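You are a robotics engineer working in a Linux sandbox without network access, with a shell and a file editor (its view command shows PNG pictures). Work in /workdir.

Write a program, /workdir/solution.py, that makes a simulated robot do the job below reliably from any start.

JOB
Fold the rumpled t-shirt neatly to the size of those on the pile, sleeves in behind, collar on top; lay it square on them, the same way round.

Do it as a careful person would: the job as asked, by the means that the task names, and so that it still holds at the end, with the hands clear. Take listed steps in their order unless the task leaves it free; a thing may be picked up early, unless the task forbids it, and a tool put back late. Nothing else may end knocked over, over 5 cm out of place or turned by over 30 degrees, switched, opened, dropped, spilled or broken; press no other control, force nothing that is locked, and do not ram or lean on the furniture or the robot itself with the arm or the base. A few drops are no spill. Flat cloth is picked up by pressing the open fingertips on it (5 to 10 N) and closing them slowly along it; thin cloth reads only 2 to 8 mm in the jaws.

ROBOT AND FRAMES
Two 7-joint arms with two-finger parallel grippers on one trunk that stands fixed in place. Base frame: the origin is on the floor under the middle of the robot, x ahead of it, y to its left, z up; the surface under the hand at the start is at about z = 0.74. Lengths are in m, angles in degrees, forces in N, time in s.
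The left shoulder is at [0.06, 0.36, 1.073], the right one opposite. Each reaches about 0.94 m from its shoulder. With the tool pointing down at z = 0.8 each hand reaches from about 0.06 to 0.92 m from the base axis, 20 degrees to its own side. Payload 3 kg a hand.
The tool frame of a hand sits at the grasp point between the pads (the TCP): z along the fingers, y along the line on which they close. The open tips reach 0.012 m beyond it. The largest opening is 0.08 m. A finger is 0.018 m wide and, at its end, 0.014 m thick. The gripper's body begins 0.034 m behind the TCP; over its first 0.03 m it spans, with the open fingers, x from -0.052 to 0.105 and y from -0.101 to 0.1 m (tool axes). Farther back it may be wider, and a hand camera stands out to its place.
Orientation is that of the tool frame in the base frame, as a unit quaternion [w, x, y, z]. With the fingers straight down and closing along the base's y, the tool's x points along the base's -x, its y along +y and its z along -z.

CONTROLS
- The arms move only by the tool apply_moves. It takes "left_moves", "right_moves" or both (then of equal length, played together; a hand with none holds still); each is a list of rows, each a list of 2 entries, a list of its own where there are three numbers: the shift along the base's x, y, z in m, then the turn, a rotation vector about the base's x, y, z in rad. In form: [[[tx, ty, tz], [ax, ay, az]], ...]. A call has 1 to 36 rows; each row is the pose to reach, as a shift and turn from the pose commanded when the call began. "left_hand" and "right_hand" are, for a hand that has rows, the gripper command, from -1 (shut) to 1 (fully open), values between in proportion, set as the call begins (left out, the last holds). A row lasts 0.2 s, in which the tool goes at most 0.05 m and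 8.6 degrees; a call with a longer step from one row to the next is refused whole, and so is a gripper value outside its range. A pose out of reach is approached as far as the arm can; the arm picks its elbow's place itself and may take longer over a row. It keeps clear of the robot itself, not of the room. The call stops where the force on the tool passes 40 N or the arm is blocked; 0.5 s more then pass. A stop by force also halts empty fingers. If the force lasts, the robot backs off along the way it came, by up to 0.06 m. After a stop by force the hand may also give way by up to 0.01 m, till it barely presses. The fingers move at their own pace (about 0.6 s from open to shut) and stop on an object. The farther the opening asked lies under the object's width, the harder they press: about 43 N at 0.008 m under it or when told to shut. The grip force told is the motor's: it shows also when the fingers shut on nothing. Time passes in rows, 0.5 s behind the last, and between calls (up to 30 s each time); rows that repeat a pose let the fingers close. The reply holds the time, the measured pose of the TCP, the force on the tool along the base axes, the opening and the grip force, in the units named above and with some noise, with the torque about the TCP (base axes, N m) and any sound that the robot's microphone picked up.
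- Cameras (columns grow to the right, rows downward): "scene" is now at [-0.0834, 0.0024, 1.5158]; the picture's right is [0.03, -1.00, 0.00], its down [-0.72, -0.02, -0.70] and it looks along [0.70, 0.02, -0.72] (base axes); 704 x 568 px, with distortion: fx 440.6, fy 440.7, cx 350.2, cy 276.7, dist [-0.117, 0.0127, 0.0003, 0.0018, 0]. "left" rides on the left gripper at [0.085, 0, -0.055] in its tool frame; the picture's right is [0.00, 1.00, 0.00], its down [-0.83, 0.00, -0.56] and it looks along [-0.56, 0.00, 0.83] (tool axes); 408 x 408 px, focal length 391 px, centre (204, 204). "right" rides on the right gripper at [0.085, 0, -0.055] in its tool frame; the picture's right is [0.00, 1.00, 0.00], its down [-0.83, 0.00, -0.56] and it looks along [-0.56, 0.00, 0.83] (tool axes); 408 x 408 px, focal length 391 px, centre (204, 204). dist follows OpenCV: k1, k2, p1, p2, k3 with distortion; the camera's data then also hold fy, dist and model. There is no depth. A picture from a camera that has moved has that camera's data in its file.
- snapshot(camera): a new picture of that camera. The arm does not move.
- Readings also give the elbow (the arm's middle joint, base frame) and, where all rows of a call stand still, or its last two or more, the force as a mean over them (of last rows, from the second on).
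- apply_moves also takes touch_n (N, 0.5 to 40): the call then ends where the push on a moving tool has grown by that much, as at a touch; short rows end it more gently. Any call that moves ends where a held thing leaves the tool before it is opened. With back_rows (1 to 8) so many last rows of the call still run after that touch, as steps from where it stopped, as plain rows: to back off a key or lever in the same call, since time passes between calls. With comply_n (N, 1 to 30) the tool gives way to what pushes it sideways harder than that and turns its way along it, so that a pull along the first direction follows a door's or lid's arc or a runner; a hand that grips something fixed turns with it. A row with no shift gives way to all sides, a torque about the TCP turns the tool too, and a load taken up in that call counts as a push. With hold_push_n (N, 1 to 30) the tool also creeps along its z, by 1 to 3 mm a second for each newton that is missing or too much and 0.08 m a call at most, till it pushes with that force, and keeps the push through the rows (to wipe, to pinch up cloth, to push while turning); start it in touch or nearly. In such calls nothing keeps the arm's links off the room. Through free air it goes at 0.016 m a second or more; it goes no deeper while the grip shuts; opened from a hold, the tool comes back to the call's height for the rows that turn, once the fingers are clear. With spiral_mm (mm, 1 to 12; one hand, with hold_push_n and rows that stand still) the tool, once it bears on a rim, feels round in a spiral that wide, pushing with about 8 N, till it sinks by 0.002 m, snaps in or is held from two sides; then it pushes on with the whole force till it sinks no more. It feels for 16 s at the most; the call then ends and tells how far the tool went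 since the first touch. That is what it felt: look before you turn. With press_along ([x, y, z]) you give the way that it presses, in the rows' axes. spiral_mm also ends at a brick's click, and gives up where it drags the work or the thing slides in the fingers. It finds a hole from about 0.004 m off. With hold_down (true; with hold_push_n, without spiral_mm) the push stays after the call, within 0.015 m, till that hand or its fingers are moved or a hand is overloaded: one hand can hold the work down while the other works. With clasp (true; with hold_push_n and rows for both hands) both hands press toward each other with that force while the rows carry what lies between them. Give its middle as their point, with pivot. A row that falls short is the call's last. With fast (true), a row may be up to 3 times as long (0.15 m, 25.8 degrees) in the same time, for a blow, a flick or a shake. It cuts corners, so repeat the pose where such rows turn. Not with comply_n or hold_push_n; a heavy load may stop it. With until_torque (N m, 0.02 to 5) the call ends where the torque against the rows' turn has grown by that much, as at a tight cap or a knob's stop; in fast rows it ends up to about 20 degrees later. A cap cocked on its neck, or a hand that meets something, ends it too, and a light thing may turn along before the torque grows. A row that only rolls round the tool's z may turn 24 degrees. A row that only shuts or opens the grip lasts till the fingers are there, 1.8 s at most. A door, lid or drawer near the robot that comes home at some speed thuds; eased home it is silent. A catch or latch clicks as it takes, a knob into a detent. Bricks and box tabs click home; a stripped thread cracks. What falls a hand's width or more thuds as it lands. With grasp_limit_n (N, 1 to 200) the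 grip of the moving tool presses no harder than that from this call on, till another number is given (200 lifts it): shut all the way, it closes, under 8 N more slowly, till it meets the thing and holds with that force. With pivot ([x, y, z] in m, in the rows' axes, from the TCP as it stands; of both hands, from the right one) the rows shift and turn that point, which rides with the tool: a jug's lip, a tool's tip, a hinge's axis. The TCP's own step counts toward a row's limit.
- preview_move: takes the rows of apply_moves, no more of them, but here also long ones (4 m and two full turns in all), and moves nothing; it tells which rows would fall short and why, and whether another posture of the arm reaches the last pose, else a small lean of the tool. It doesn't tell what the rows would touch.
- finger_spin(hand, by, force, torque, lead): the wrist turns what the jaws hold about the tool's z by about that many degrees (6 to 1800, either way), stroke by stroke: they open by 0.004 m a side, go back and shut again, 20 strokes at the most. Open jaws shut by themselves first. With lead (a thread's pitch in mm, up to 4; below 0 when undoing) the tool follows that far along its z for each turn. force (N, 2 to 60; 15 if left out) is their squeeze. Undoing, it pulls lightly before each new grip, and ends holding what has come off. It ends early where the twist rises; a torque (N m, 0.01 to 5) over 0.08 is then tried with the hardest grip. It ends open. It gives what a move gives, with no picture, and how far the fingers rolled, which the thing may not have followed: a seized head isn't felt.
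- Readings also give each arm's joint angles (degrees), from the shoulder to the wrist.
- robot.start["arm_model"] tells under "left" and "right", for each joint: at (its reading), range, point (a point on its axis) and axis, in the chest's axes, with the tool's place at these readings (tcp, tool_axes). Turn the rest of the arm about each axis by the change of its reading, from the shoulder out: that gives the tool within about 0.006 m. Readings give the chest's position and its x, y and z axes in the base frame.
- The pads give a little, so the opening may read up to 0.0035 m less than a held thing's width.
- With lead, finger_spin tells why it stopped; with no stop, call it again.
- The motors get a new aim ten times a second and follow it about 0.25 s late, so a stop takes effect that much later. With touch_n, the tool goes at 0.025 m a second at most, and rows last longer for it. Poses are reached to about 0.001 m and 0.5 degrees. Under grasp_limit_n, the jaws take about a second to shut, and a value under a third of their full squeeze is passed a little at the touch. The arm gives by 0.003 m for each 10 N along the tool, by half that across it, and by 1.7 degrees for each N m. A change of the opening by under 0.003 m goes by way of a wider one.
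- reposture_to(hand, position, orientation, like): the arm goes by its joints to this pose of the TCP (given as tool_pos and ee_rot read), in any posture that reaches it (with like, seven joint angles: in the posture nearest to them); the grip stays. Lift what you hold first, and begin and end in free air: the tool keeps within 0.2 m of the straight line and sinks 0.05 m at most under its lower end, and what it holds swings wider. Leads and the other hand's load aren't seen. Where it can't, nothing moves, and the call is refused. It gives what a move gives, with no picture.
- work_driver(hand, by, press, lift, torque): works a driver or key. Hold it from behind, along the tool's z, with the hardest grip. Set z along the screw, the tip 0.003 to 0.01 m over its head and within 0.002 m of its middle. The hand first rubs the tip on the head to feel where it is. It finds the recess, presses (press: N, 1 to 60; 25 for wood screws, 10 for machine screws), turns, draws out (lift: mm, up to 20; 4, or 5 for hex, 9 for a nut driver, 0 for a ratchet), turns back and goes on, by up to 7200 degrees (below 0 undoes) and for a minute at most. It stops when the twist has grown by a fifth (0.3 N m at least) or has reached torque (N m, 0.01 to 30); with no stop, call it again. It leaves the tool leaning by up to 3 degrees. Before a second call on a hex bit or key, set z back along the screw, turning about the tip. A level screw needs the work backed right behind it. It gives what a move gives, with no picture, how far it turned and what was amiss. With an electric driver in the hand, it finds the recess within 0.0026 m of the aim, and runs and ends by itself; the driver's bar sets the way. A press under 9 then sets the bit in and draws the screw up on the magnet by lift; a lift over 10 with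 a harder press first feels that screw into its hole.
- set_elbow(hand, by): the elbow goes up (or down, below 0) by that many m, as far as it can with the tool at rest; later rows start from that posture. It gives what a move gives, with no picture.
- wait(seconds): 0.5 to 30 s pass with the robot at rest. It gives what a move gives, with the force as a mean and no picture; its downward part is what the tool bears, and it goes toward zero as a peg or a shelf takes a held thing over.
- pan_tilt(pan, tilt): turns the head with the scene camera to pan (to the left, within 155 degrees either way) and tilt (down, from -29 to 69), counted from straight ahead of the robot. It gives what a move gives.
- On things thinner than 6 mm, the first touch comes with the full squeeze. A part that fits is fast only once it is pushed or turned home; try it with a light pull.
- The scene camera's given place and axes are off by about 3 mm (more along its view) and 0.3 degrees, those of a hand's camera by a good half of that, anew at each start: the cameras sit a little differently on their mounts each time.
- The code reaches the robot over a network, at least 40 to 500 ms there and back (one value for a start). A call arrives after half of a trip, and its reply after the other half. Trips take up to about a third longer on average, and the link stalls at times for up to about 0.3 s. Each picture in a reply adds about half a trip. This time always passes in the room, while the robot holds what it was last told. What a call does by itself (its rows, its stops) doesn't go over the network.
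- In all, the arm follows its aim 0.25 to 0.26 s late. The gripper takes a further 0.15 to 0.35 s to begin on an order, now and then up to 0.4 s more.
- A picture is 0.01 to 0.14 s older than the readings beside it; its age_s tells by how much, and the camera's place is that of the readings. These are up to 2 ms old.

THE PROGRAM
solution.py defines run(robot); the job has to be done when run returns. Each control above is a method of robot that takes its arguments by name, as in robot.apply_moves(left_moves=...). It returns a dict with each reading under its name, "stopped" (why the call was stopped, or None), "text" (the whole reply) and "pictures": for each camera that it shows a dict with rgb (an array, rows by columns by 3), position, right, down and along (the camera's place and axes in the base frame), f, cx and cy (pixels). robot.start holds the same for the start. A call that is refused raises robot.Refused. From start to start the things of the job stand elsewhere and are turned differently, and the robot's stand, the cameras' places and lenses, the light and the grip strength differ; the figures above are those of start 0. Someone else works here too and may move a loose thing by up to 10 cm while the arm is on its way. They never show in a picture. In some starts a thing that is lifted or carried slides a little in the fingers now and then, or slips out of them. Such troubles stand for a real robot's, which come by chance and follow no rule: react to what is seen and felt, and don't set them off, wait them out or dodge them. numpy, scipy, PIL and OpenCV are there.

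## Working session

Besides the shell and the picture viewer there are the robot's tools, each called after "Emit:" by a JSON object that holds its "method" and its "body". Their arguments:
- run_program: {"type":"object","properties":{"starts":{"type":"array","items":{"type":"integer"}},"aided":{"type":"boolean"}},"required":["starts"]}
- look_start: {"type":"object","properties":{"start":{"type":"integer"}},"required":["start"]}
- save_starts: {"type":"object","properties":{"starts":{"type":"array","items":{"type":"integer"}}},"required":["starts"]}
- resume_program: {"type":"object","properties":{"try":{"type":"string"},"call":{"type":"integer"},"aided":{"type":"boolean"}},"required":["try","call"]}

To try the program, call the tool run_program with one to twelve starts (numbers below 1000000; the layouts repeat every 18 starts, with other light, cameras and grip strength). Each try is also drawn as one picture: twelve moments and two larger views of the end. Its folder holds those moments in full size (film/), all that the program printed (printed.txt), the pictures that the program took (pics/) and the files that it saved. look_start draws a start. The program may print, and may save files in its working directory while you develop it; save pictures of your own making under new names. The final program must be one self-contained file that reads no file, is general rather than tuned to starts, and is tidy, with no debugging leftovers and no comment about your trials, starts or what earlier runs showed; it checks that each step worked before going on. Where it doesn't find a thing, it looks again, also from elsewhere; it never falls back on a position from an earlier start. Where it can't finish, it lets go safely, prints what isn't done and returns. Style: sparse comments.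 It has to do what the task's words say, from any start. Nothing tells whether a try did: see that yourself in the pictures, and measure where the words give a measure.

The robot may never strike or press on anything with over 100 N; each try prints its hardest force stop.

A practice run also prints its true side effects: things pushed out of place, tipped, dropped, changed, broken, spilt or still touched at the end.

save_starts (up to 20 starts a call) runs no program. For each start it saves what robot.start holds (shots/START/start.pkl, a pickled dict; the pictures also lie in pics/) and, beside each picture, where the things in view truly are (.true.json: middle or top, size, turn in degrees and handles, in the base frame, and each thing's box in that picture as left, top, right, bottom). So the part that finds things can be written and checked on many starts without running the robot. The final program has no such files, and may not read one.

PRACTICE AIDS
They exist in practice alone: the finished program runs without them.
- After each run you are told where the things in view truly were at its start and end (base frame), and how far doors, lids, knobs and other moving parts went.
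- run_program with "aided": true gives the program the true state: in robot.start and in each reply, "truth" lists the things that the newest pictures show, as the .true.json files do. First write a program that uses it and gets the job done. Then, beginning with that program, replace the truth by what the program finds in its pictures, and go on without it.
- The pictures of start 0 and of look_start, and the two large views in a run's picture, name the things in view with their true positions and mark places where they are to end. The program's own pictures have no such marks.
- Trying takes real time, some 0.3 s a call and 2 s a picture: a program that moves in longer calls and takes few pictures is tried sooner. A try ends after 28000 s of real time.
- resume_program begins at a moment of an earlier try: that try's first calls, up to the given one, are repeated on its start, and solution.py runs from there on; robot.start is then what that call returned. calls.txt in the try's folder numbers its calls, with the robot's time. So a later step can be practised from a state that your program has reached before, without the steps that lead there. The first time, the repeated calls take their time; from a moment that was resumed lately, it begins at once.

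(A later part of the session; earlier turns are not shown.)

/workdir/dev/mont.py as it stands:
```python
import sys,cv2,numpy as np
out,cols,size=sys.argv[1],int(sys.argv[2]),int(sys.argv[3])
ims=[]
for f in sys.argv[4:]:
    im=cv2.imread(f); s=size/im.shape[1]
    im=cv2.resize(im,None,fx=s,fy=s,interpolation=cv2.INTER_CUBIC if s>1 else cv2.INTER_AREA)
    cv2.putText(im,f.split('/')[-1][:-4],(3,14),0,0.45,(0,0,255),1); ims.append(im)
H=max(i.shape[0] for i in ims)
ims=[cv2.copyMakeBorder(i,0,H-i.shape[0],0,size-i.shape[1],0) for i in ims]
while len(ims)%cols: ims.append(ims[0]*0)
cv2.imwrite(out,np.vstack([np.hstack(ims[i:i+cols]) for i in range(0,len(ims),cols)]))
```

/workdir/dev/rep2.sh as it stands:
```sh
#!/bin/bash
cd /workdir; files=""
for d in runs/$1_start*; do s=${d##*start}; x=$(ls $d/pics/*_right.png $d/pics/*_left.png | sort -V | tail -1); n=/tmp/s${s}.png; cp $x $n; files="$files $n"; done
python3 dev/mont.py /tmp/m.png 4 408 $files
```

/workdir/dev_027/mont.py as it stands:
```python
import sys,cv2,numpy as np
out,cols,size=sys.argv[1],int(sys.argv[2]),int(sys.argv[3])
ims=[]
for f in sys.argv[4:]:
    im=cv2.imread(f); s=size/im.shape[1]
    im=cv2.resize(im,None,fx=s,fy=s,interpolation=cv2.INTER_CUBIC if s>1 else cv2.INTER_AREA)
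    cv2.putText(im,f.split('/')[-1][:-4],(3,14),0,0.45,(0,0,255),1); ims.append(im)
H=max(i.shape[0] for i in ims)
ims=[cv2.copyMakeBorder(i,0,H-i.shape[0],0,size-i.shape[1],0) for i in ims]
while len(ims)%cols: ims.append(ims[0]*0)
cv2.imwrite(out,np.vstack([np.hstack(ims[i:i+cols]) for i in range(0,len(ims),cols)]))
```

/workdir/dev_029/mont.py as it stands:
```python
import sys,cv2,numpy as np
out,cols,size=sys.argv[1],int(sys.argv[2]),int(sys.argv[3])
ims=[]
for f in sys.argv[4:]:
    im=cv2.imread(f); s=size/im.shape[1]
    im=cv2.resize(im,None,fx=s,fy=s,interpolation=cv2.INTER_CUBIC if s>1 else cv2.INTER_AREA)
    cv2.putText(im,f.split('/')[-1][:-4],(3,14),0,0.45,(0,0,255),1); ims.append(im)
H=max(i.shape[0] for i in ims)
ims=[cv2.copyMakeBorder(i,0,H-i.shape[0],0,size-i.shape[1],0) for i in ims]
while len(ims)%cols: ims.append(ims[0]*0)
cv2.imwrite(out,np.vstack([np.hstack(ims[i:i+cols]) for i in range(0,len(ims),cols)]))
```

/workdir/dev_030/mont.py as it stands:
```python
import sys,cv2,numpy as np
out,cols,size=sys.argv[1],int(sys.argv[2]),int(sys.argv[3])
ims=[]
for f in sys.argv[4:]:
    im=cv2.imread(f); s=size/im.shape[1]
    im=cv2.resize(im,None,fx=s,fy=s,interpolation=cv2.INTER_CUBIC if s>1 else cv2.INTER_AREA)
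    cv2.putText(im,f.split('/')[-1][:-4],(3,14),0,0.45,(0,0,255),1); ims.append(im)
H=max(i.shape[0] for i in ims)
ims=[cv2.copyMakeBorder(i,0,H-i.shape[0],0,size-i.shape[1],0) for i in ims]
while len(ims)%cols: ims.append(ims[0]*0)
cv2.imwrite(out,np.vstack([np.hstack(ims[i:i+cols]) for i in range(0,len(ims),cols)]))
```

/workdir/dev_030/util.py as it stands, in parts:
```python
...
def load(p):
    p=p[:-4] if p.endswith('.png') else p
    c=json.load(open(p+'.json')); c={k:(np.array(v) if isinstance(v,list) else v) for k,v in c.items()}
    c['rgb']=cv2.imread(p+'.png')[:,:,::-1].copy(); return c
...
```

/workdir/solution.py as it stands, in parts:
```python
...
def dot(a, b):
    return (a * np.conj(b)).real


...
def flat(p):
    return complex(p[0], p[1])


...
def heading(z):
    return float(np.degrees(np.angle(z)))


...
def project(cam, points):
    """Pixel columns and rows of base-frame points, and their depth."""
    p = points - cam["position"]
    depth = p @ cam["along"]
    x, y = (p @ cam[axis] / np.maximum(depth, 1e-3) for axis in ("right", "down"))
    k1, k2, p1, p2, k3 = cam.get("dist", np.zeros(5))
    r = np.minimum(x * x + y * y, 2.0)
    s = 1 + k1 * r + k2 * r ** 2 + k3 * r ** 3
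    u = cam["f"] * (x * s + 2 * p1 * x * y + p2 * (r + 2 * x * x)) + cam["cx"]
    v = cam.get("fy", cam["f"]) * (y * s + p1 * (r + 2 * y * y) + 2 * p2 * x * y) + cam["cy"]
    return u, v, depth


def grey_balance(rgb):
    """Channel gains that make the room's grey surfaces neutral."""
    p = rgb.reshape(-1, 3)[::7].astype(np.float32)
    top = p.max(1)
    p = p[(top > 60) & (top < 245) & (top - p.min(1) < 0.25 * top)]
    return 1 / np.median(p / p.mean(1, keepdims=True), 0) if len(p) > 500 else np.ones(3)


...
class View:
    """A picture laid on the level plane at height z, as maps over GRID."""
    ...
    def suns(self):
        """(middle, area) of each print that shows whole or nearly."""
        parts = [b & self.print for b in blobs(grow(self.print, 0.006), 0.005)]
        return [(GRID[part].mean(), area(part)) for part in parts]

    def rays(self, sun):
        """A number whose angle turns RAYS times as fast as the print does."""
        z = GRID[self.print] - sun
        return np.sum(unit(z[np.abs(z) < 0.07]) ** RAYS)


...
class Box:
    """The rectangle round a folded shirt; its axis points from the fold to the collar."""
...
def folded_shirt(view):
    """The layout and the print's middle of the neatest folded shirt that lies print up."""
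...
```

View /tmp/m.png

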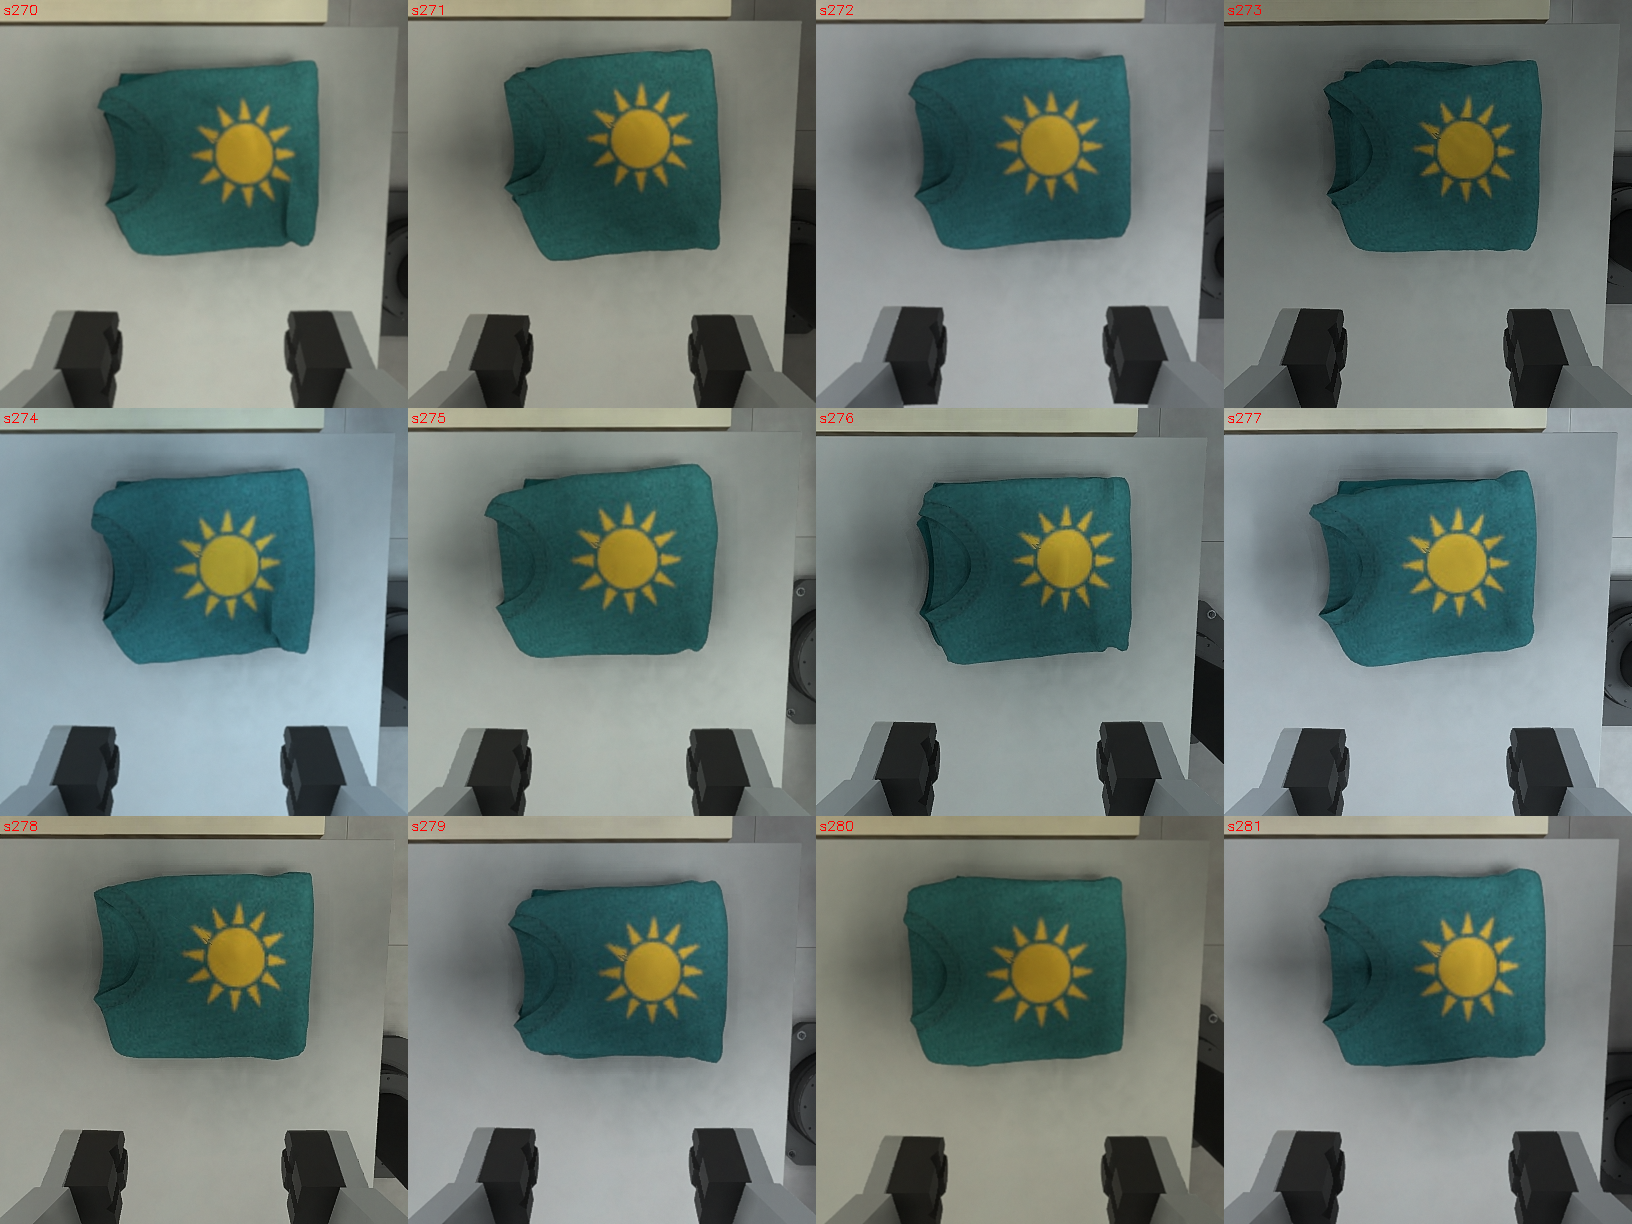

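```bash
cd /workdir; cat runs/030_start270/pics/166_right.json; cat > dev/measure.py <<'E'
import sys, glob, json, re, numpy as np, cv2
sys.path.insert(0,'/workdir')
import solution as S
def cam(f, gain=None):
    c=json.load(open(f[:-4]+'.json')); c={k:(np.array(v) if isinstance(v,list) else v) for k,v in c.items()}
    rgb=cv2.imread(f)[:,:,::-1]
    g=S.grey_balance(rgb)
    c['rgb']=cv2.GaussianBlur((rgb*g).astype(np.float32),(0,0),0.6)
    u=np.ones(rgb.shape[:2],np.uint8); u[int(.72*len(u)):]=0; c['usable']=u
    return c
def top(fs):
    z=S.TABLE_Z+0.04; suns=[];sl=[]
    for f in fs:
        c=cam(f); p=c['position']+c['along']*(z-c['position'][2])/c['along'][2]
        s=min((s for s,_ in S.View(c,z).suns()), key=lambda s:abs(s-S.flat(p))); suns.append(s); sl.append((S.flat(c['position'])-s)/(c['position'][2]-z))
    z+=S.dot(suns[0]-suns[1],sl[1]-sl[0])/abs(sl[1]-sl[0])**2
    return S.View(c,z),z
for d in sorted(glob.glob(f'/workdir/runs/{sys.argv[1]}_start*')):
    fs=sorted([f for f in glob.glob(d+'/pics/*.png') if 'scene' not in f and not f.split('/')[-1].startswith('000')], key=lambda f:int(f.split('/')[-1].split('_')[0]))
    try:
        v0,z0=top(fs[:2]); v1,z1=top(fs[-2:])
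        l0,s0=S.folded_shirt(v0); b0=S.Box(l0)
        l1,s1=S.folded_shirt(v1); b1=S.Box(l1)
        o=(b1.centre-b0.centre)/b0.axis
        print(d.split('start')[-1], f'pile {b0.width:.3f}x{b0.length:.3f} shirt {b1.width:.3f}x{b1.length:.3f} thick {z1-z0:.3f} turn {S.heading(b1.axis/b0.axis):5.1f} rays {S.heading(v1.rays(s1)/v0.rays(s0))/12:5.1f} off {o.real:+.3f} {o.imag:+.3f}')
    except Exception as e: print(d, 'ERR', repr(e))
E
python3 dev/measure.py 030; grep -n -i -B1 -A1 "stop" runs/030_start275/calls.txt | cut -c1-300 | head -20; head -5 runs/030_start275/calls.txt | cut -c1-300
```

```text
{"position": [0.6142, -0.3332, 1.2012], "right": [-1.0, -0.004, -0.0092], "down": [-0.0052, 0.9921, 0.126], "along": [0.0086, 0.126, -0.9919], "f": 391.4, "cx": 204.0, "cy": 204.0, "age_s": 0.096}270 pile 0.177x0.217 shirt 0.178x0.212 thick 0.034 turn   2.1 rays   0.5 off -0.004 +0.005
271 pile 0.173x0.214 shirt 0.194x0.212 thick 0.031 turn   3.6 rays  -2.6 off +0.001 +0.007
272 pile 0.176x0.215 shirt 0.178x0.213 thick 0.033 turn   3.1 rays  -2.2 off +0.004 +0.001
273 pile 0.178x0.218 shirt 0.185x0.212 thick 0.036 turn  -0.6 rays  -3.2 off -0.001 +0.005
274 pile 0.177x0.218 shirt 0.177x0.213 thick 0.034 turn   2.8 rays   1.2 off -0.000 +0.004
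275 pile 0.175x0.214 shirt 0.173x0.214 thick 0.040 turn   2.4 rays  -0.9 off +0.009 +0.003
276 pile 0.176x0.217 shirt 0.176x0.213 thick 0.033 turn   1.9 rays  -1.5 off -0.006 +0.005
277 pile 0.177x0.218 shirt 0.174x0.215 thick 0.036 turn   2.0 rays  -0.2 off +0.001 +0.005
278 pile 0.175x0.216 shirt 0.178x0.214 thick 0.033 turn  -0.6 rays  -4.8 off +0.002 -0.001
279 pile 0.174x0.214 shirt 0.166x0.212 thick 0.033 turn  -0.3 rays  -1.8 off -0.005 +0.002
280 pile 0.175x0.214 shirt 0.176x0.214 thick 0.030 turn   1.6 rays  -0.6 off +0.004 +0.002
281 pile 0.177x0.218 shirt 0.183x0.222 thick 0.031 turn   1.5 rays  -0.5 off -0.006 +0.001
1 0.1 s snapshot
2 4.2 s apply_moves
3 6.1 s apply_moves
4 6.3 s snapshot
5 7.9 s apply_moves
```

View /workdir/runs/030_start279/film.png

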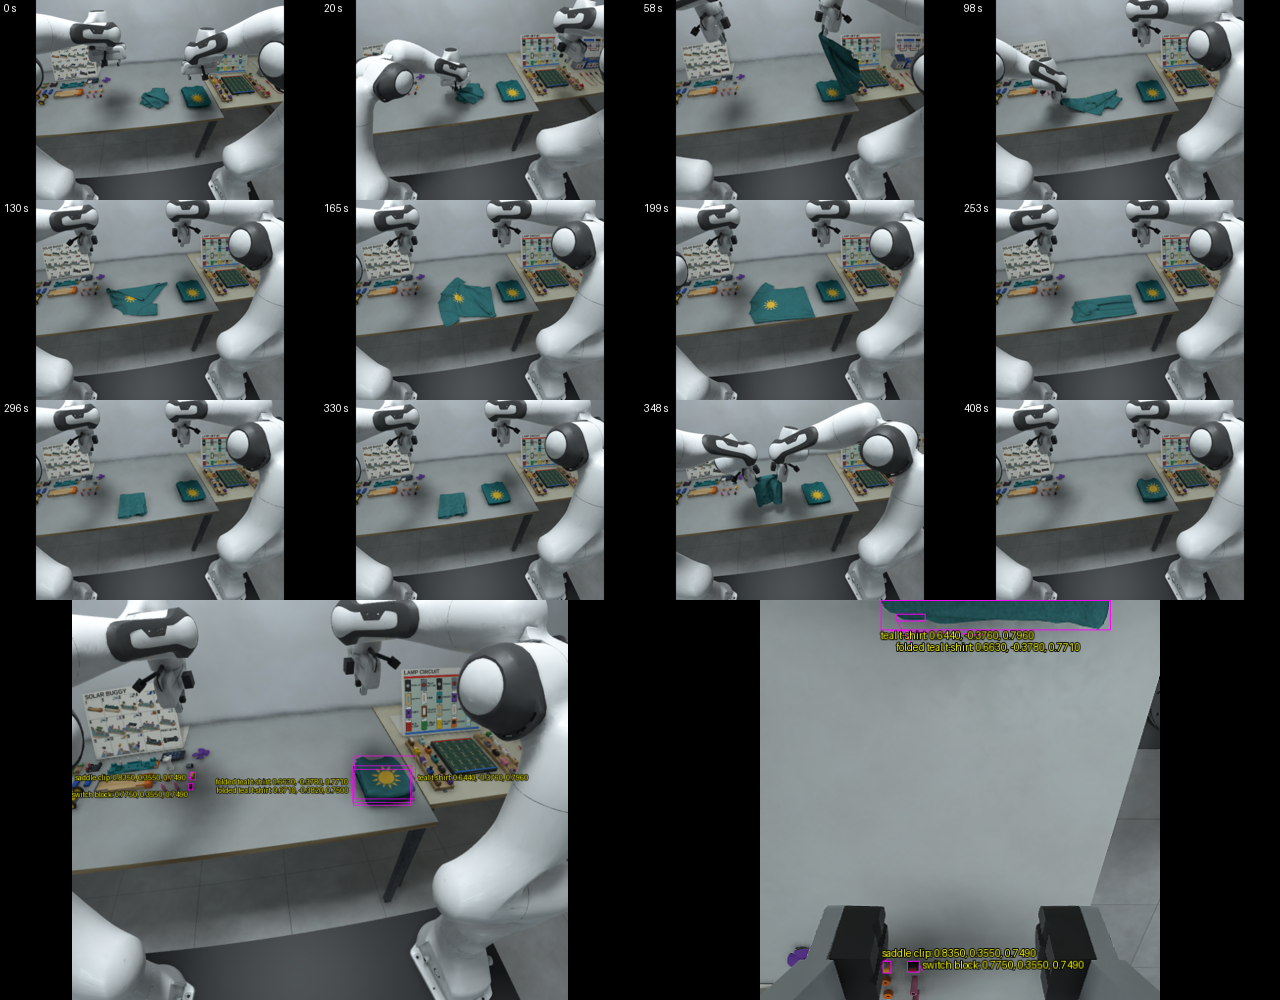

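Emit:
{"method": "run_program", "body": {"starts": [282,283,284,285,286,287]}}

```text
start 282: the program ran to its end; ended at 278 s after 163 calls; force stops 0; side effects: none; picture: runs/031_start282/film.png
truly, at the start (base frame, m): teal t-shirt middle [0.535, -0.031, 0.762]; folded teal t-shirt middle [0.565, -0.329, 0.771], turned -89.0 degrees; folded teal t-shirt middle [0.575, -0.325, 0.75], turned -91.0 degrees; capacitor block middle [0.58, -0.541, 0.766], turned -90.0 degrees; power resistor block middle [0.515, -0.541, 0.762], turned -90.0 degrees; diode block middle [0.645, -0.541, 0.76], turned 90.0 degrees; yellow lamp block middle [0.71, -0.541, 0.763], turned -90.0 degrees; toggle block middle [0.58, -0.593, 0.765], turned 90.0 degrees; diode block middle [0.515, -0.593, 0.76], turned -90.0 degrees; dimmer block middle [0.645, -0.593, 0.764], turned -90.0 degrees; power resistor block middle [0.775, -0.541, 0.762], turned -90.0 degrees; buzzer block middle [0.71, -0.593, 0.762], turned -90.0 degrees; switch block middle [0.675, 0.405, 0.749], turned -90.0 degrees; saddle clip middle [0.735, 0.405, 0.749], turned -90.0 degrees; bulb block middle [0.775, -0.593, 0.766], turned 90.0 degrees; buggy motor middle [0.805, 0.432, 0.747], turned -180.0 degrees
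truly, at the end (base frame, m): teal t-shirt middle [0.555, -0.326, 0.796]; folded teal t-shirt middle [0.565, -0.329, 0.771], turned -89.0 degrees; folded teal t-shirt middle [0.575, -0.325, 0.75], turned -91.0 degrees; switch block middle [0.675, 0.405, 0.749], turned -90.0 degrees; saddle clip middle [0.735, 0.405, 0.749], turned -90.0 degrees
The shirt lies folded on the pile.

start 283: the program ran to its end; ended at 437 s after 192 calls; force stops 0; side effects: none; picture: runs/031_start283/film.png
truly, at the start (base frame, m): teal t-shirt middle [0.582, -0.069, 0.762]; folded teal t-shirt middle [0.515, -0.38, 0.771], turned -89.0 degrees; folded teal t-shirt middle [0.525, -0.376, 0.75], turned -91.0 degrees; switch block middle [0.625, 0.355, 0.749], turned -90.0 degrees; saddle clip middle [0.685, 0.355, 0.749], turned -90.0 degrees; capacitor block middle [0.53, -0.591, 0.766], turned -90.0 degrees; power resistor block middle [0.465, -0.591, 0.762], turned -90.0 degrees; diode block middle [0.595, -0.591, 0.76], turned 90.0 degrees; yellow lamp block middle [0.66, -0.591, 0.763], turned -90.0 degrees; buggy motor middle [0.755, 0.382, 0.747], turned 180.0 degrees; toggle block middle [0.53, -0.643, 0.765], turned 90.0 degrees; diode block middle [0.465, -0.643, 0.76], turned -90.0 degrees; dimmer block middle [0.595, -0.643, 0.764], turned -90.0 degrees; power resistor block middle [0.725, -0.591, 0.762], turned -90.0 degrees; pusher propeller middle [0.835, 0.34, 0.746], turned -90.0 degrees; buzzer block middle [0.66, -0.643, 0.762], turned -90.0 degrees
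truly, at the end (base frame, m): teal t-shirt middle [0.5, -0.367, 0.798]; folded teal t-shirt middle [0.515, -0.38, 0.771], turned -89.0 degrees; folded teal t-shirt middle [0.525, -0.376, 0.75], turned -91.0 degrees; switch block middle [0.625, 0.355, 0.749], turned -90.0 degrees; saddle clip middle [0.685, 0.355, 0.749], turned -90.0 degrees
The shirt lies folded on the pile.

start 284: the program ran to its end; ended at 283 s after 183 calls; force stops 0; side effects: none; picture: runs/031_start284/film.png
truly, at the start (base frame, m): teal t-shirt middle [0.554, -0.025, 0.762]; folded teal t-shirt middle [0.515, -0.279, 0.771], turned -89.0 degrees; folded teal t-shirt middle [0.525, -0.275, 0.75], turned -91.0 degrees; yellow lamp block middle [0.66, -0.491, 0.763], turned -90.0 degrees; diode block middle [0.595, -0.491, 0.76], turned 90.0 degrees; switch block middle [0.625, 0.455, 0.749], turned -90.0 degrees; power resistor block middle [0.725, -0.491, 0.762], turned -90.0 degrees; capacitor block middle [0.53, -0.491, 0.766], turned -90.0 degrees; saddle clip middle [0.685, 0.455, 0.749], turned -90.0 degrees; power resistor block middle [0.465, -0.491, 0.762], turned -90.0 degrees; buzzer block middle [0.66, -0.543, 0.762], turned -90.0 degrees; dimmer block middle [0.595, -0.543, 0.764], turned -90.0 degrees; bulb block middle [0.725, -0.543, 0.766], turned 90.0 degrees; toggle block middle [0.53, -0.543, 0.765], turned 90.0 degrees
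truly, at the end (base frame, m): teal t-shirt middle [0.502, -0.282, 0.795]; folded teal t-shirt middle [0.515, -0.279, 0.771], turned -89.0 degrees; folded teal t-shirt middle [0.525, -0.275, 0.75], turned -91.0 degrees; switch block middle [0.625, 0.455, 0.749], turned -90.0 degrees; saddle clip middle [0.685, 0.455, 0.749], turned -90.0 degrees
The shirt lies folded on the pile.

start 285: the program ran to its end; ended at 476 s after 253 calls; force stops 0; side effects: none; picture: runs/031_start285/film.png
truly, at the start (base frame, m): teal t-shirt middle [0.671, 0.046, 0.762]; folded teal t-shirt middle [0.615, -0.279, 0.771], turned -89.0 degrees; folded teal t-shirt middle [0.625, -0.275, 0.75], turned -91.0 degrees; switch block middle [0.725, 0.455, 0.749], turned -90.0 degrees; saddle clip middle [0.785, 0.455, 0.749], turned -90.0 degrees; capacitor block middle [0.63, -0.491, 0.766], turned -90.0 degrees; power resistor block middle [0.565, -0.491, 0.762], turned -90.0 degrees; diode block middle [0.695, -0.491, 0.76], turned 90.0 degrees; yellow lamp block middle [0.76, -0.491, 0.763], turned -90.0 degrees; toggle block middle [0.63, -0.543, 0.765], turned 90.0 degrees; diode block middle [0.565, -0.543, 0.76], turned -90.0 degrees; buggy motor middle [0.855, 0.482, 0.747], turned -180.0 degrees; dimmer block middle [0.695, -0.543, 0.764], turned -90.0 degrees
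truly, at the end (base frame, m): teal t-shirt middle [0.601, -0.274, 0.795]; folded teal t-shirt middle [0.615, -0.279, 0.771], turned -89.0 degrees; folded teal t-shirt middle [0.625, -0.275, 0.75], turned -91.0 degrees; switch block middle [0.725, 0.455, 0.749], turned -90.0 degrees; saddle clip middle [0.785, 0.455, 0.749], turned -90.0 degrees
The shirt lies folded on the pile.

start 286: the program ran to its end; ended at 262 s after 162 calls; force stops 0; side effects: none; picture: runs/031_start286/film.png
truly, at the start (base frame, m): teal t-shirt middle [0.577, 0.061, 0.762]; folded teal t-shirt middle [0.565, -0.23, 0.771], turned -89.0 degrees; folded teal t-shirt middle [0.575, -0.226, 0.75], turned -91.0 degrees; power resistor block middle [0.515, -0.441, 0.762], turned -90.0 degrees; switch block middle [0.675, 0.505, 0.749], turned -90.0 degrees; capacitor block middle [0.58, -0.441, 0.766], turned -90.0 degrees; saddle clip middle [0.735, 0.505, 0.749], turned -90.0 degrees; diode block middle [0.645, -0.441, 0.76], turned 90.0 degrees; diode block middle [0.515, -0.493, 0.76], turned -90.0 degrees
truly, at the end (base frame, m): teal t-shirt middle [0.556, -0.23, 0.794]; folded teal t-shirt middle [0.565, -0.23, 0.771], turned -89.0 degrees; folded teal t-shirt middle [0.575, -0.226, 0.75], turned -91.0 degrees; switch block middle [0.675, 0.505, 0.749], turned -90.0 degrees; saddle clip middle [0.735, 0.505, 0.749], turned -90.0 degrees
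The shirt lies folded on the pile.

start 287: the program ran to its end; ended at 261 s after 160 calls; force stops 0; side effects: none; picture: runs/031_start287/film.png
truly, at the start (base frame, m): teal t-shirt middle [0.583, 0.263, 0.762]; folded teal t-shirt middle [0.565, -0.03, 0.771], turned -89.0 degrees; folded teal t-shirt middle [0.575, -0.026, 0.75], turned -91.0 degrees; capacitor block middle [0.58, -0.241, 0.766], turned -90.0 degrees; diode block middle [0.645, -0.241, 0.76], turned 90.0 degrees; power resistor block middle [0.515, -0.241, 0.762], turned -90.0 degrees; yellow lamp block middle [0.71, -0.241, 0.763], turned -90.0 degrees; power resistor block middle [0.775, -0.241, 0.762], turned -90.0 degrees; dimmer block middle [0.645, -0.293, 0.764], turned -90.0 degrees; toggle block middle [0.58, -0.293, 0.765], turned 90.0 degrees; switch block middle [0.675, 0.705, 0.749], turned -90.0 degrees; diode block middle [0.515, -0.293, 0.76], turned -90.0 degrees; buzzer block middle [0.71, -0.293, 0.762], turned -90.0 degrees
truly, at the end (base frame, m): teal t-shirt middle [0.555, -0.027, 0.795]; folded teal t-shirt middle [0.565, -0.03, 0.771], turned -89.0 degrees; folded teal t-shirt middle [0.575, -0.026, 0.75], turned -91.0 degrees; switch block middle [0.675, 0.705, 0.749], turned -90.0 degrees; saddle clip middle [0.735, 0.705, 0.749], turned -90.0 degrees
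The shirt lies folded on the pile.
```

```bash
cd /workdir; dev/rep2.sh 031; python3 dev/measure.py 031; cmp solution.py runs/031_start287/solution.py && cmp solution.py runs/030_start270/solution.py && echo same file; grep -nE "open\(|note\(|peek\(|draw\(|truth|import os|imwrite|imread|np\.(load|save)" solution.py; grep -nE "#|print\(" solution.py
```

```text
282 pile 0.174x0.214 shirt 0.170x0.217 thick 0.034 turn  -0.8 rays   1.2 off +0.002 +0.002
283 pile 0.175x0.214 shirt 0.173x0.206 thick 0.036 turn   0.3 rays   4.9 off +0.000 +0.007
284 pile 0.175x0.215 shirt 0.178x0.217 thick 0.031 turn  -1.0 rays  -1.8 off -0.003 -0.003
285 pile 0.173x0.212 shirt 0.173x0.215 thick 0.031 turn   0.6 rays   1.1 off +0.001 +0.005
286 pile 0.175x0.215 shirt 0.182x0.215 thick 0.029 turn  -2.1 rays  -2.2 off -0.001 -0.002
287 pile 0.177x0.218 shirt 0.179x0.208 thick 0.033 turn   3.1 rays   6.0 off -0.002 +0.002
same file
69:# ---------------------------------------------------------------- pictures
210:# ---------------------------------------------------------------- the shirt's cut
212:# From the middle of the hem: real part toward the collar, imaginary part to one side.
372:# ---------------------------------------------------------------- arms
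586:            # A row that falls a little short ends the call; the rest of the way follows in the next.
620:# ---------------------------------------------------------------- the work place
892:# ---------------------------------------------------------------- spreading
911:            # Where a shake led nowhere, the hands change ends.
996:                # Hung from its shoulder the shirt is square; every third time, the sleeve is drawn out instead.
1056:# ---------------------------------------------------------------- folding
1125:        # The pinch draws the shirt toward the hands, and the bend takes up some cloth.
1241:            # The whole pile turns a little as it slides.
1249:            print(f"The shirt {flaw}; folding it again.")
1301:                print(f"Trying again: {why}.")
1315:    print("Not done: " + "; ".join(filter(None, undone)) + "." if any(undone) else "The shirt lies folded on the pile.")
```

View /tmp/m.png

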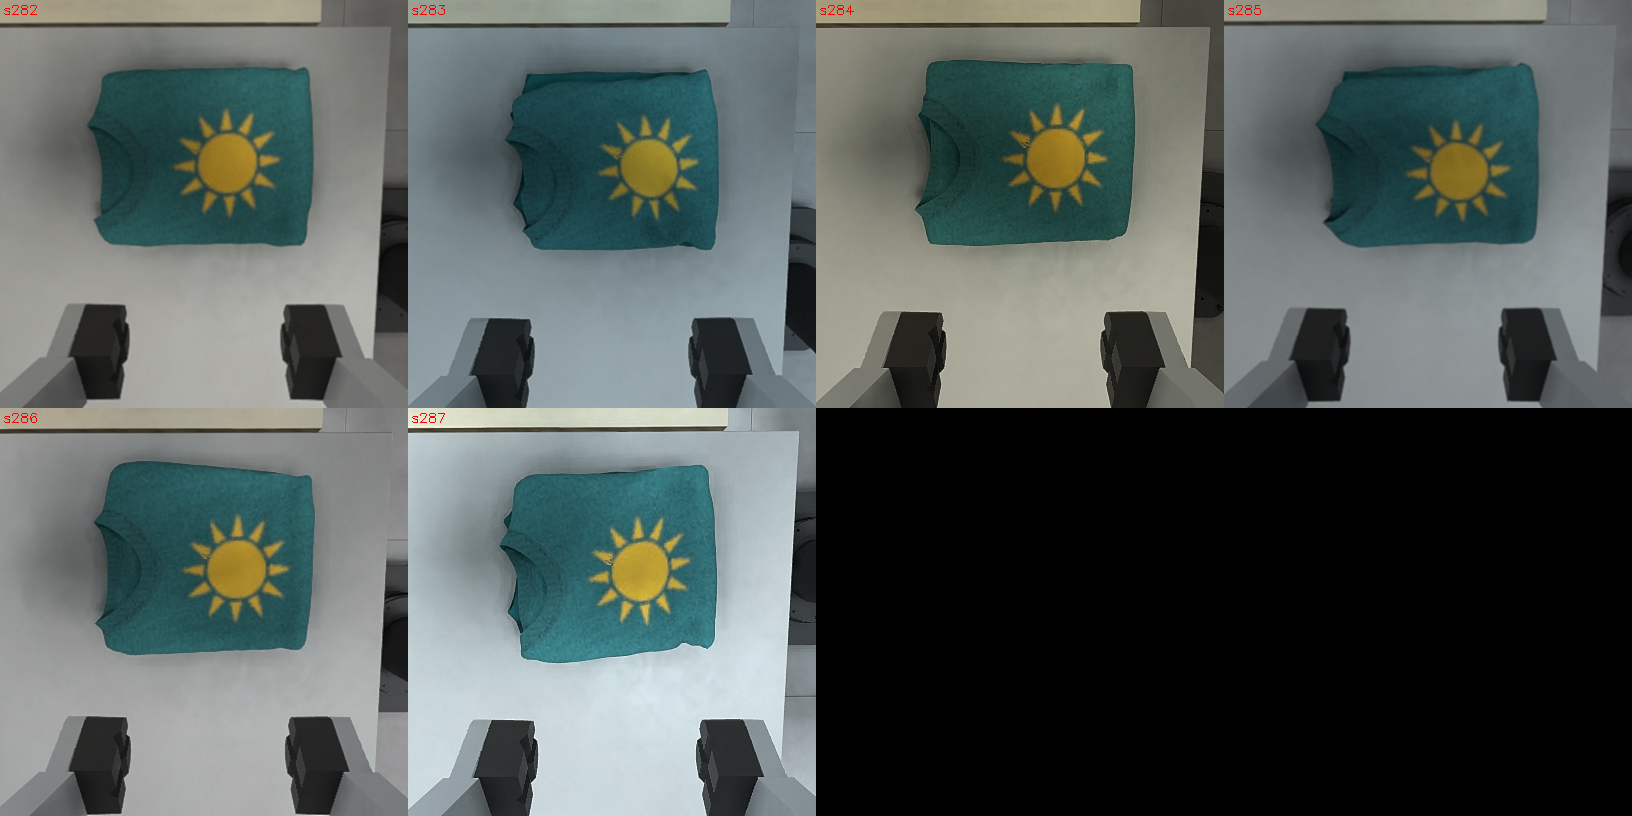

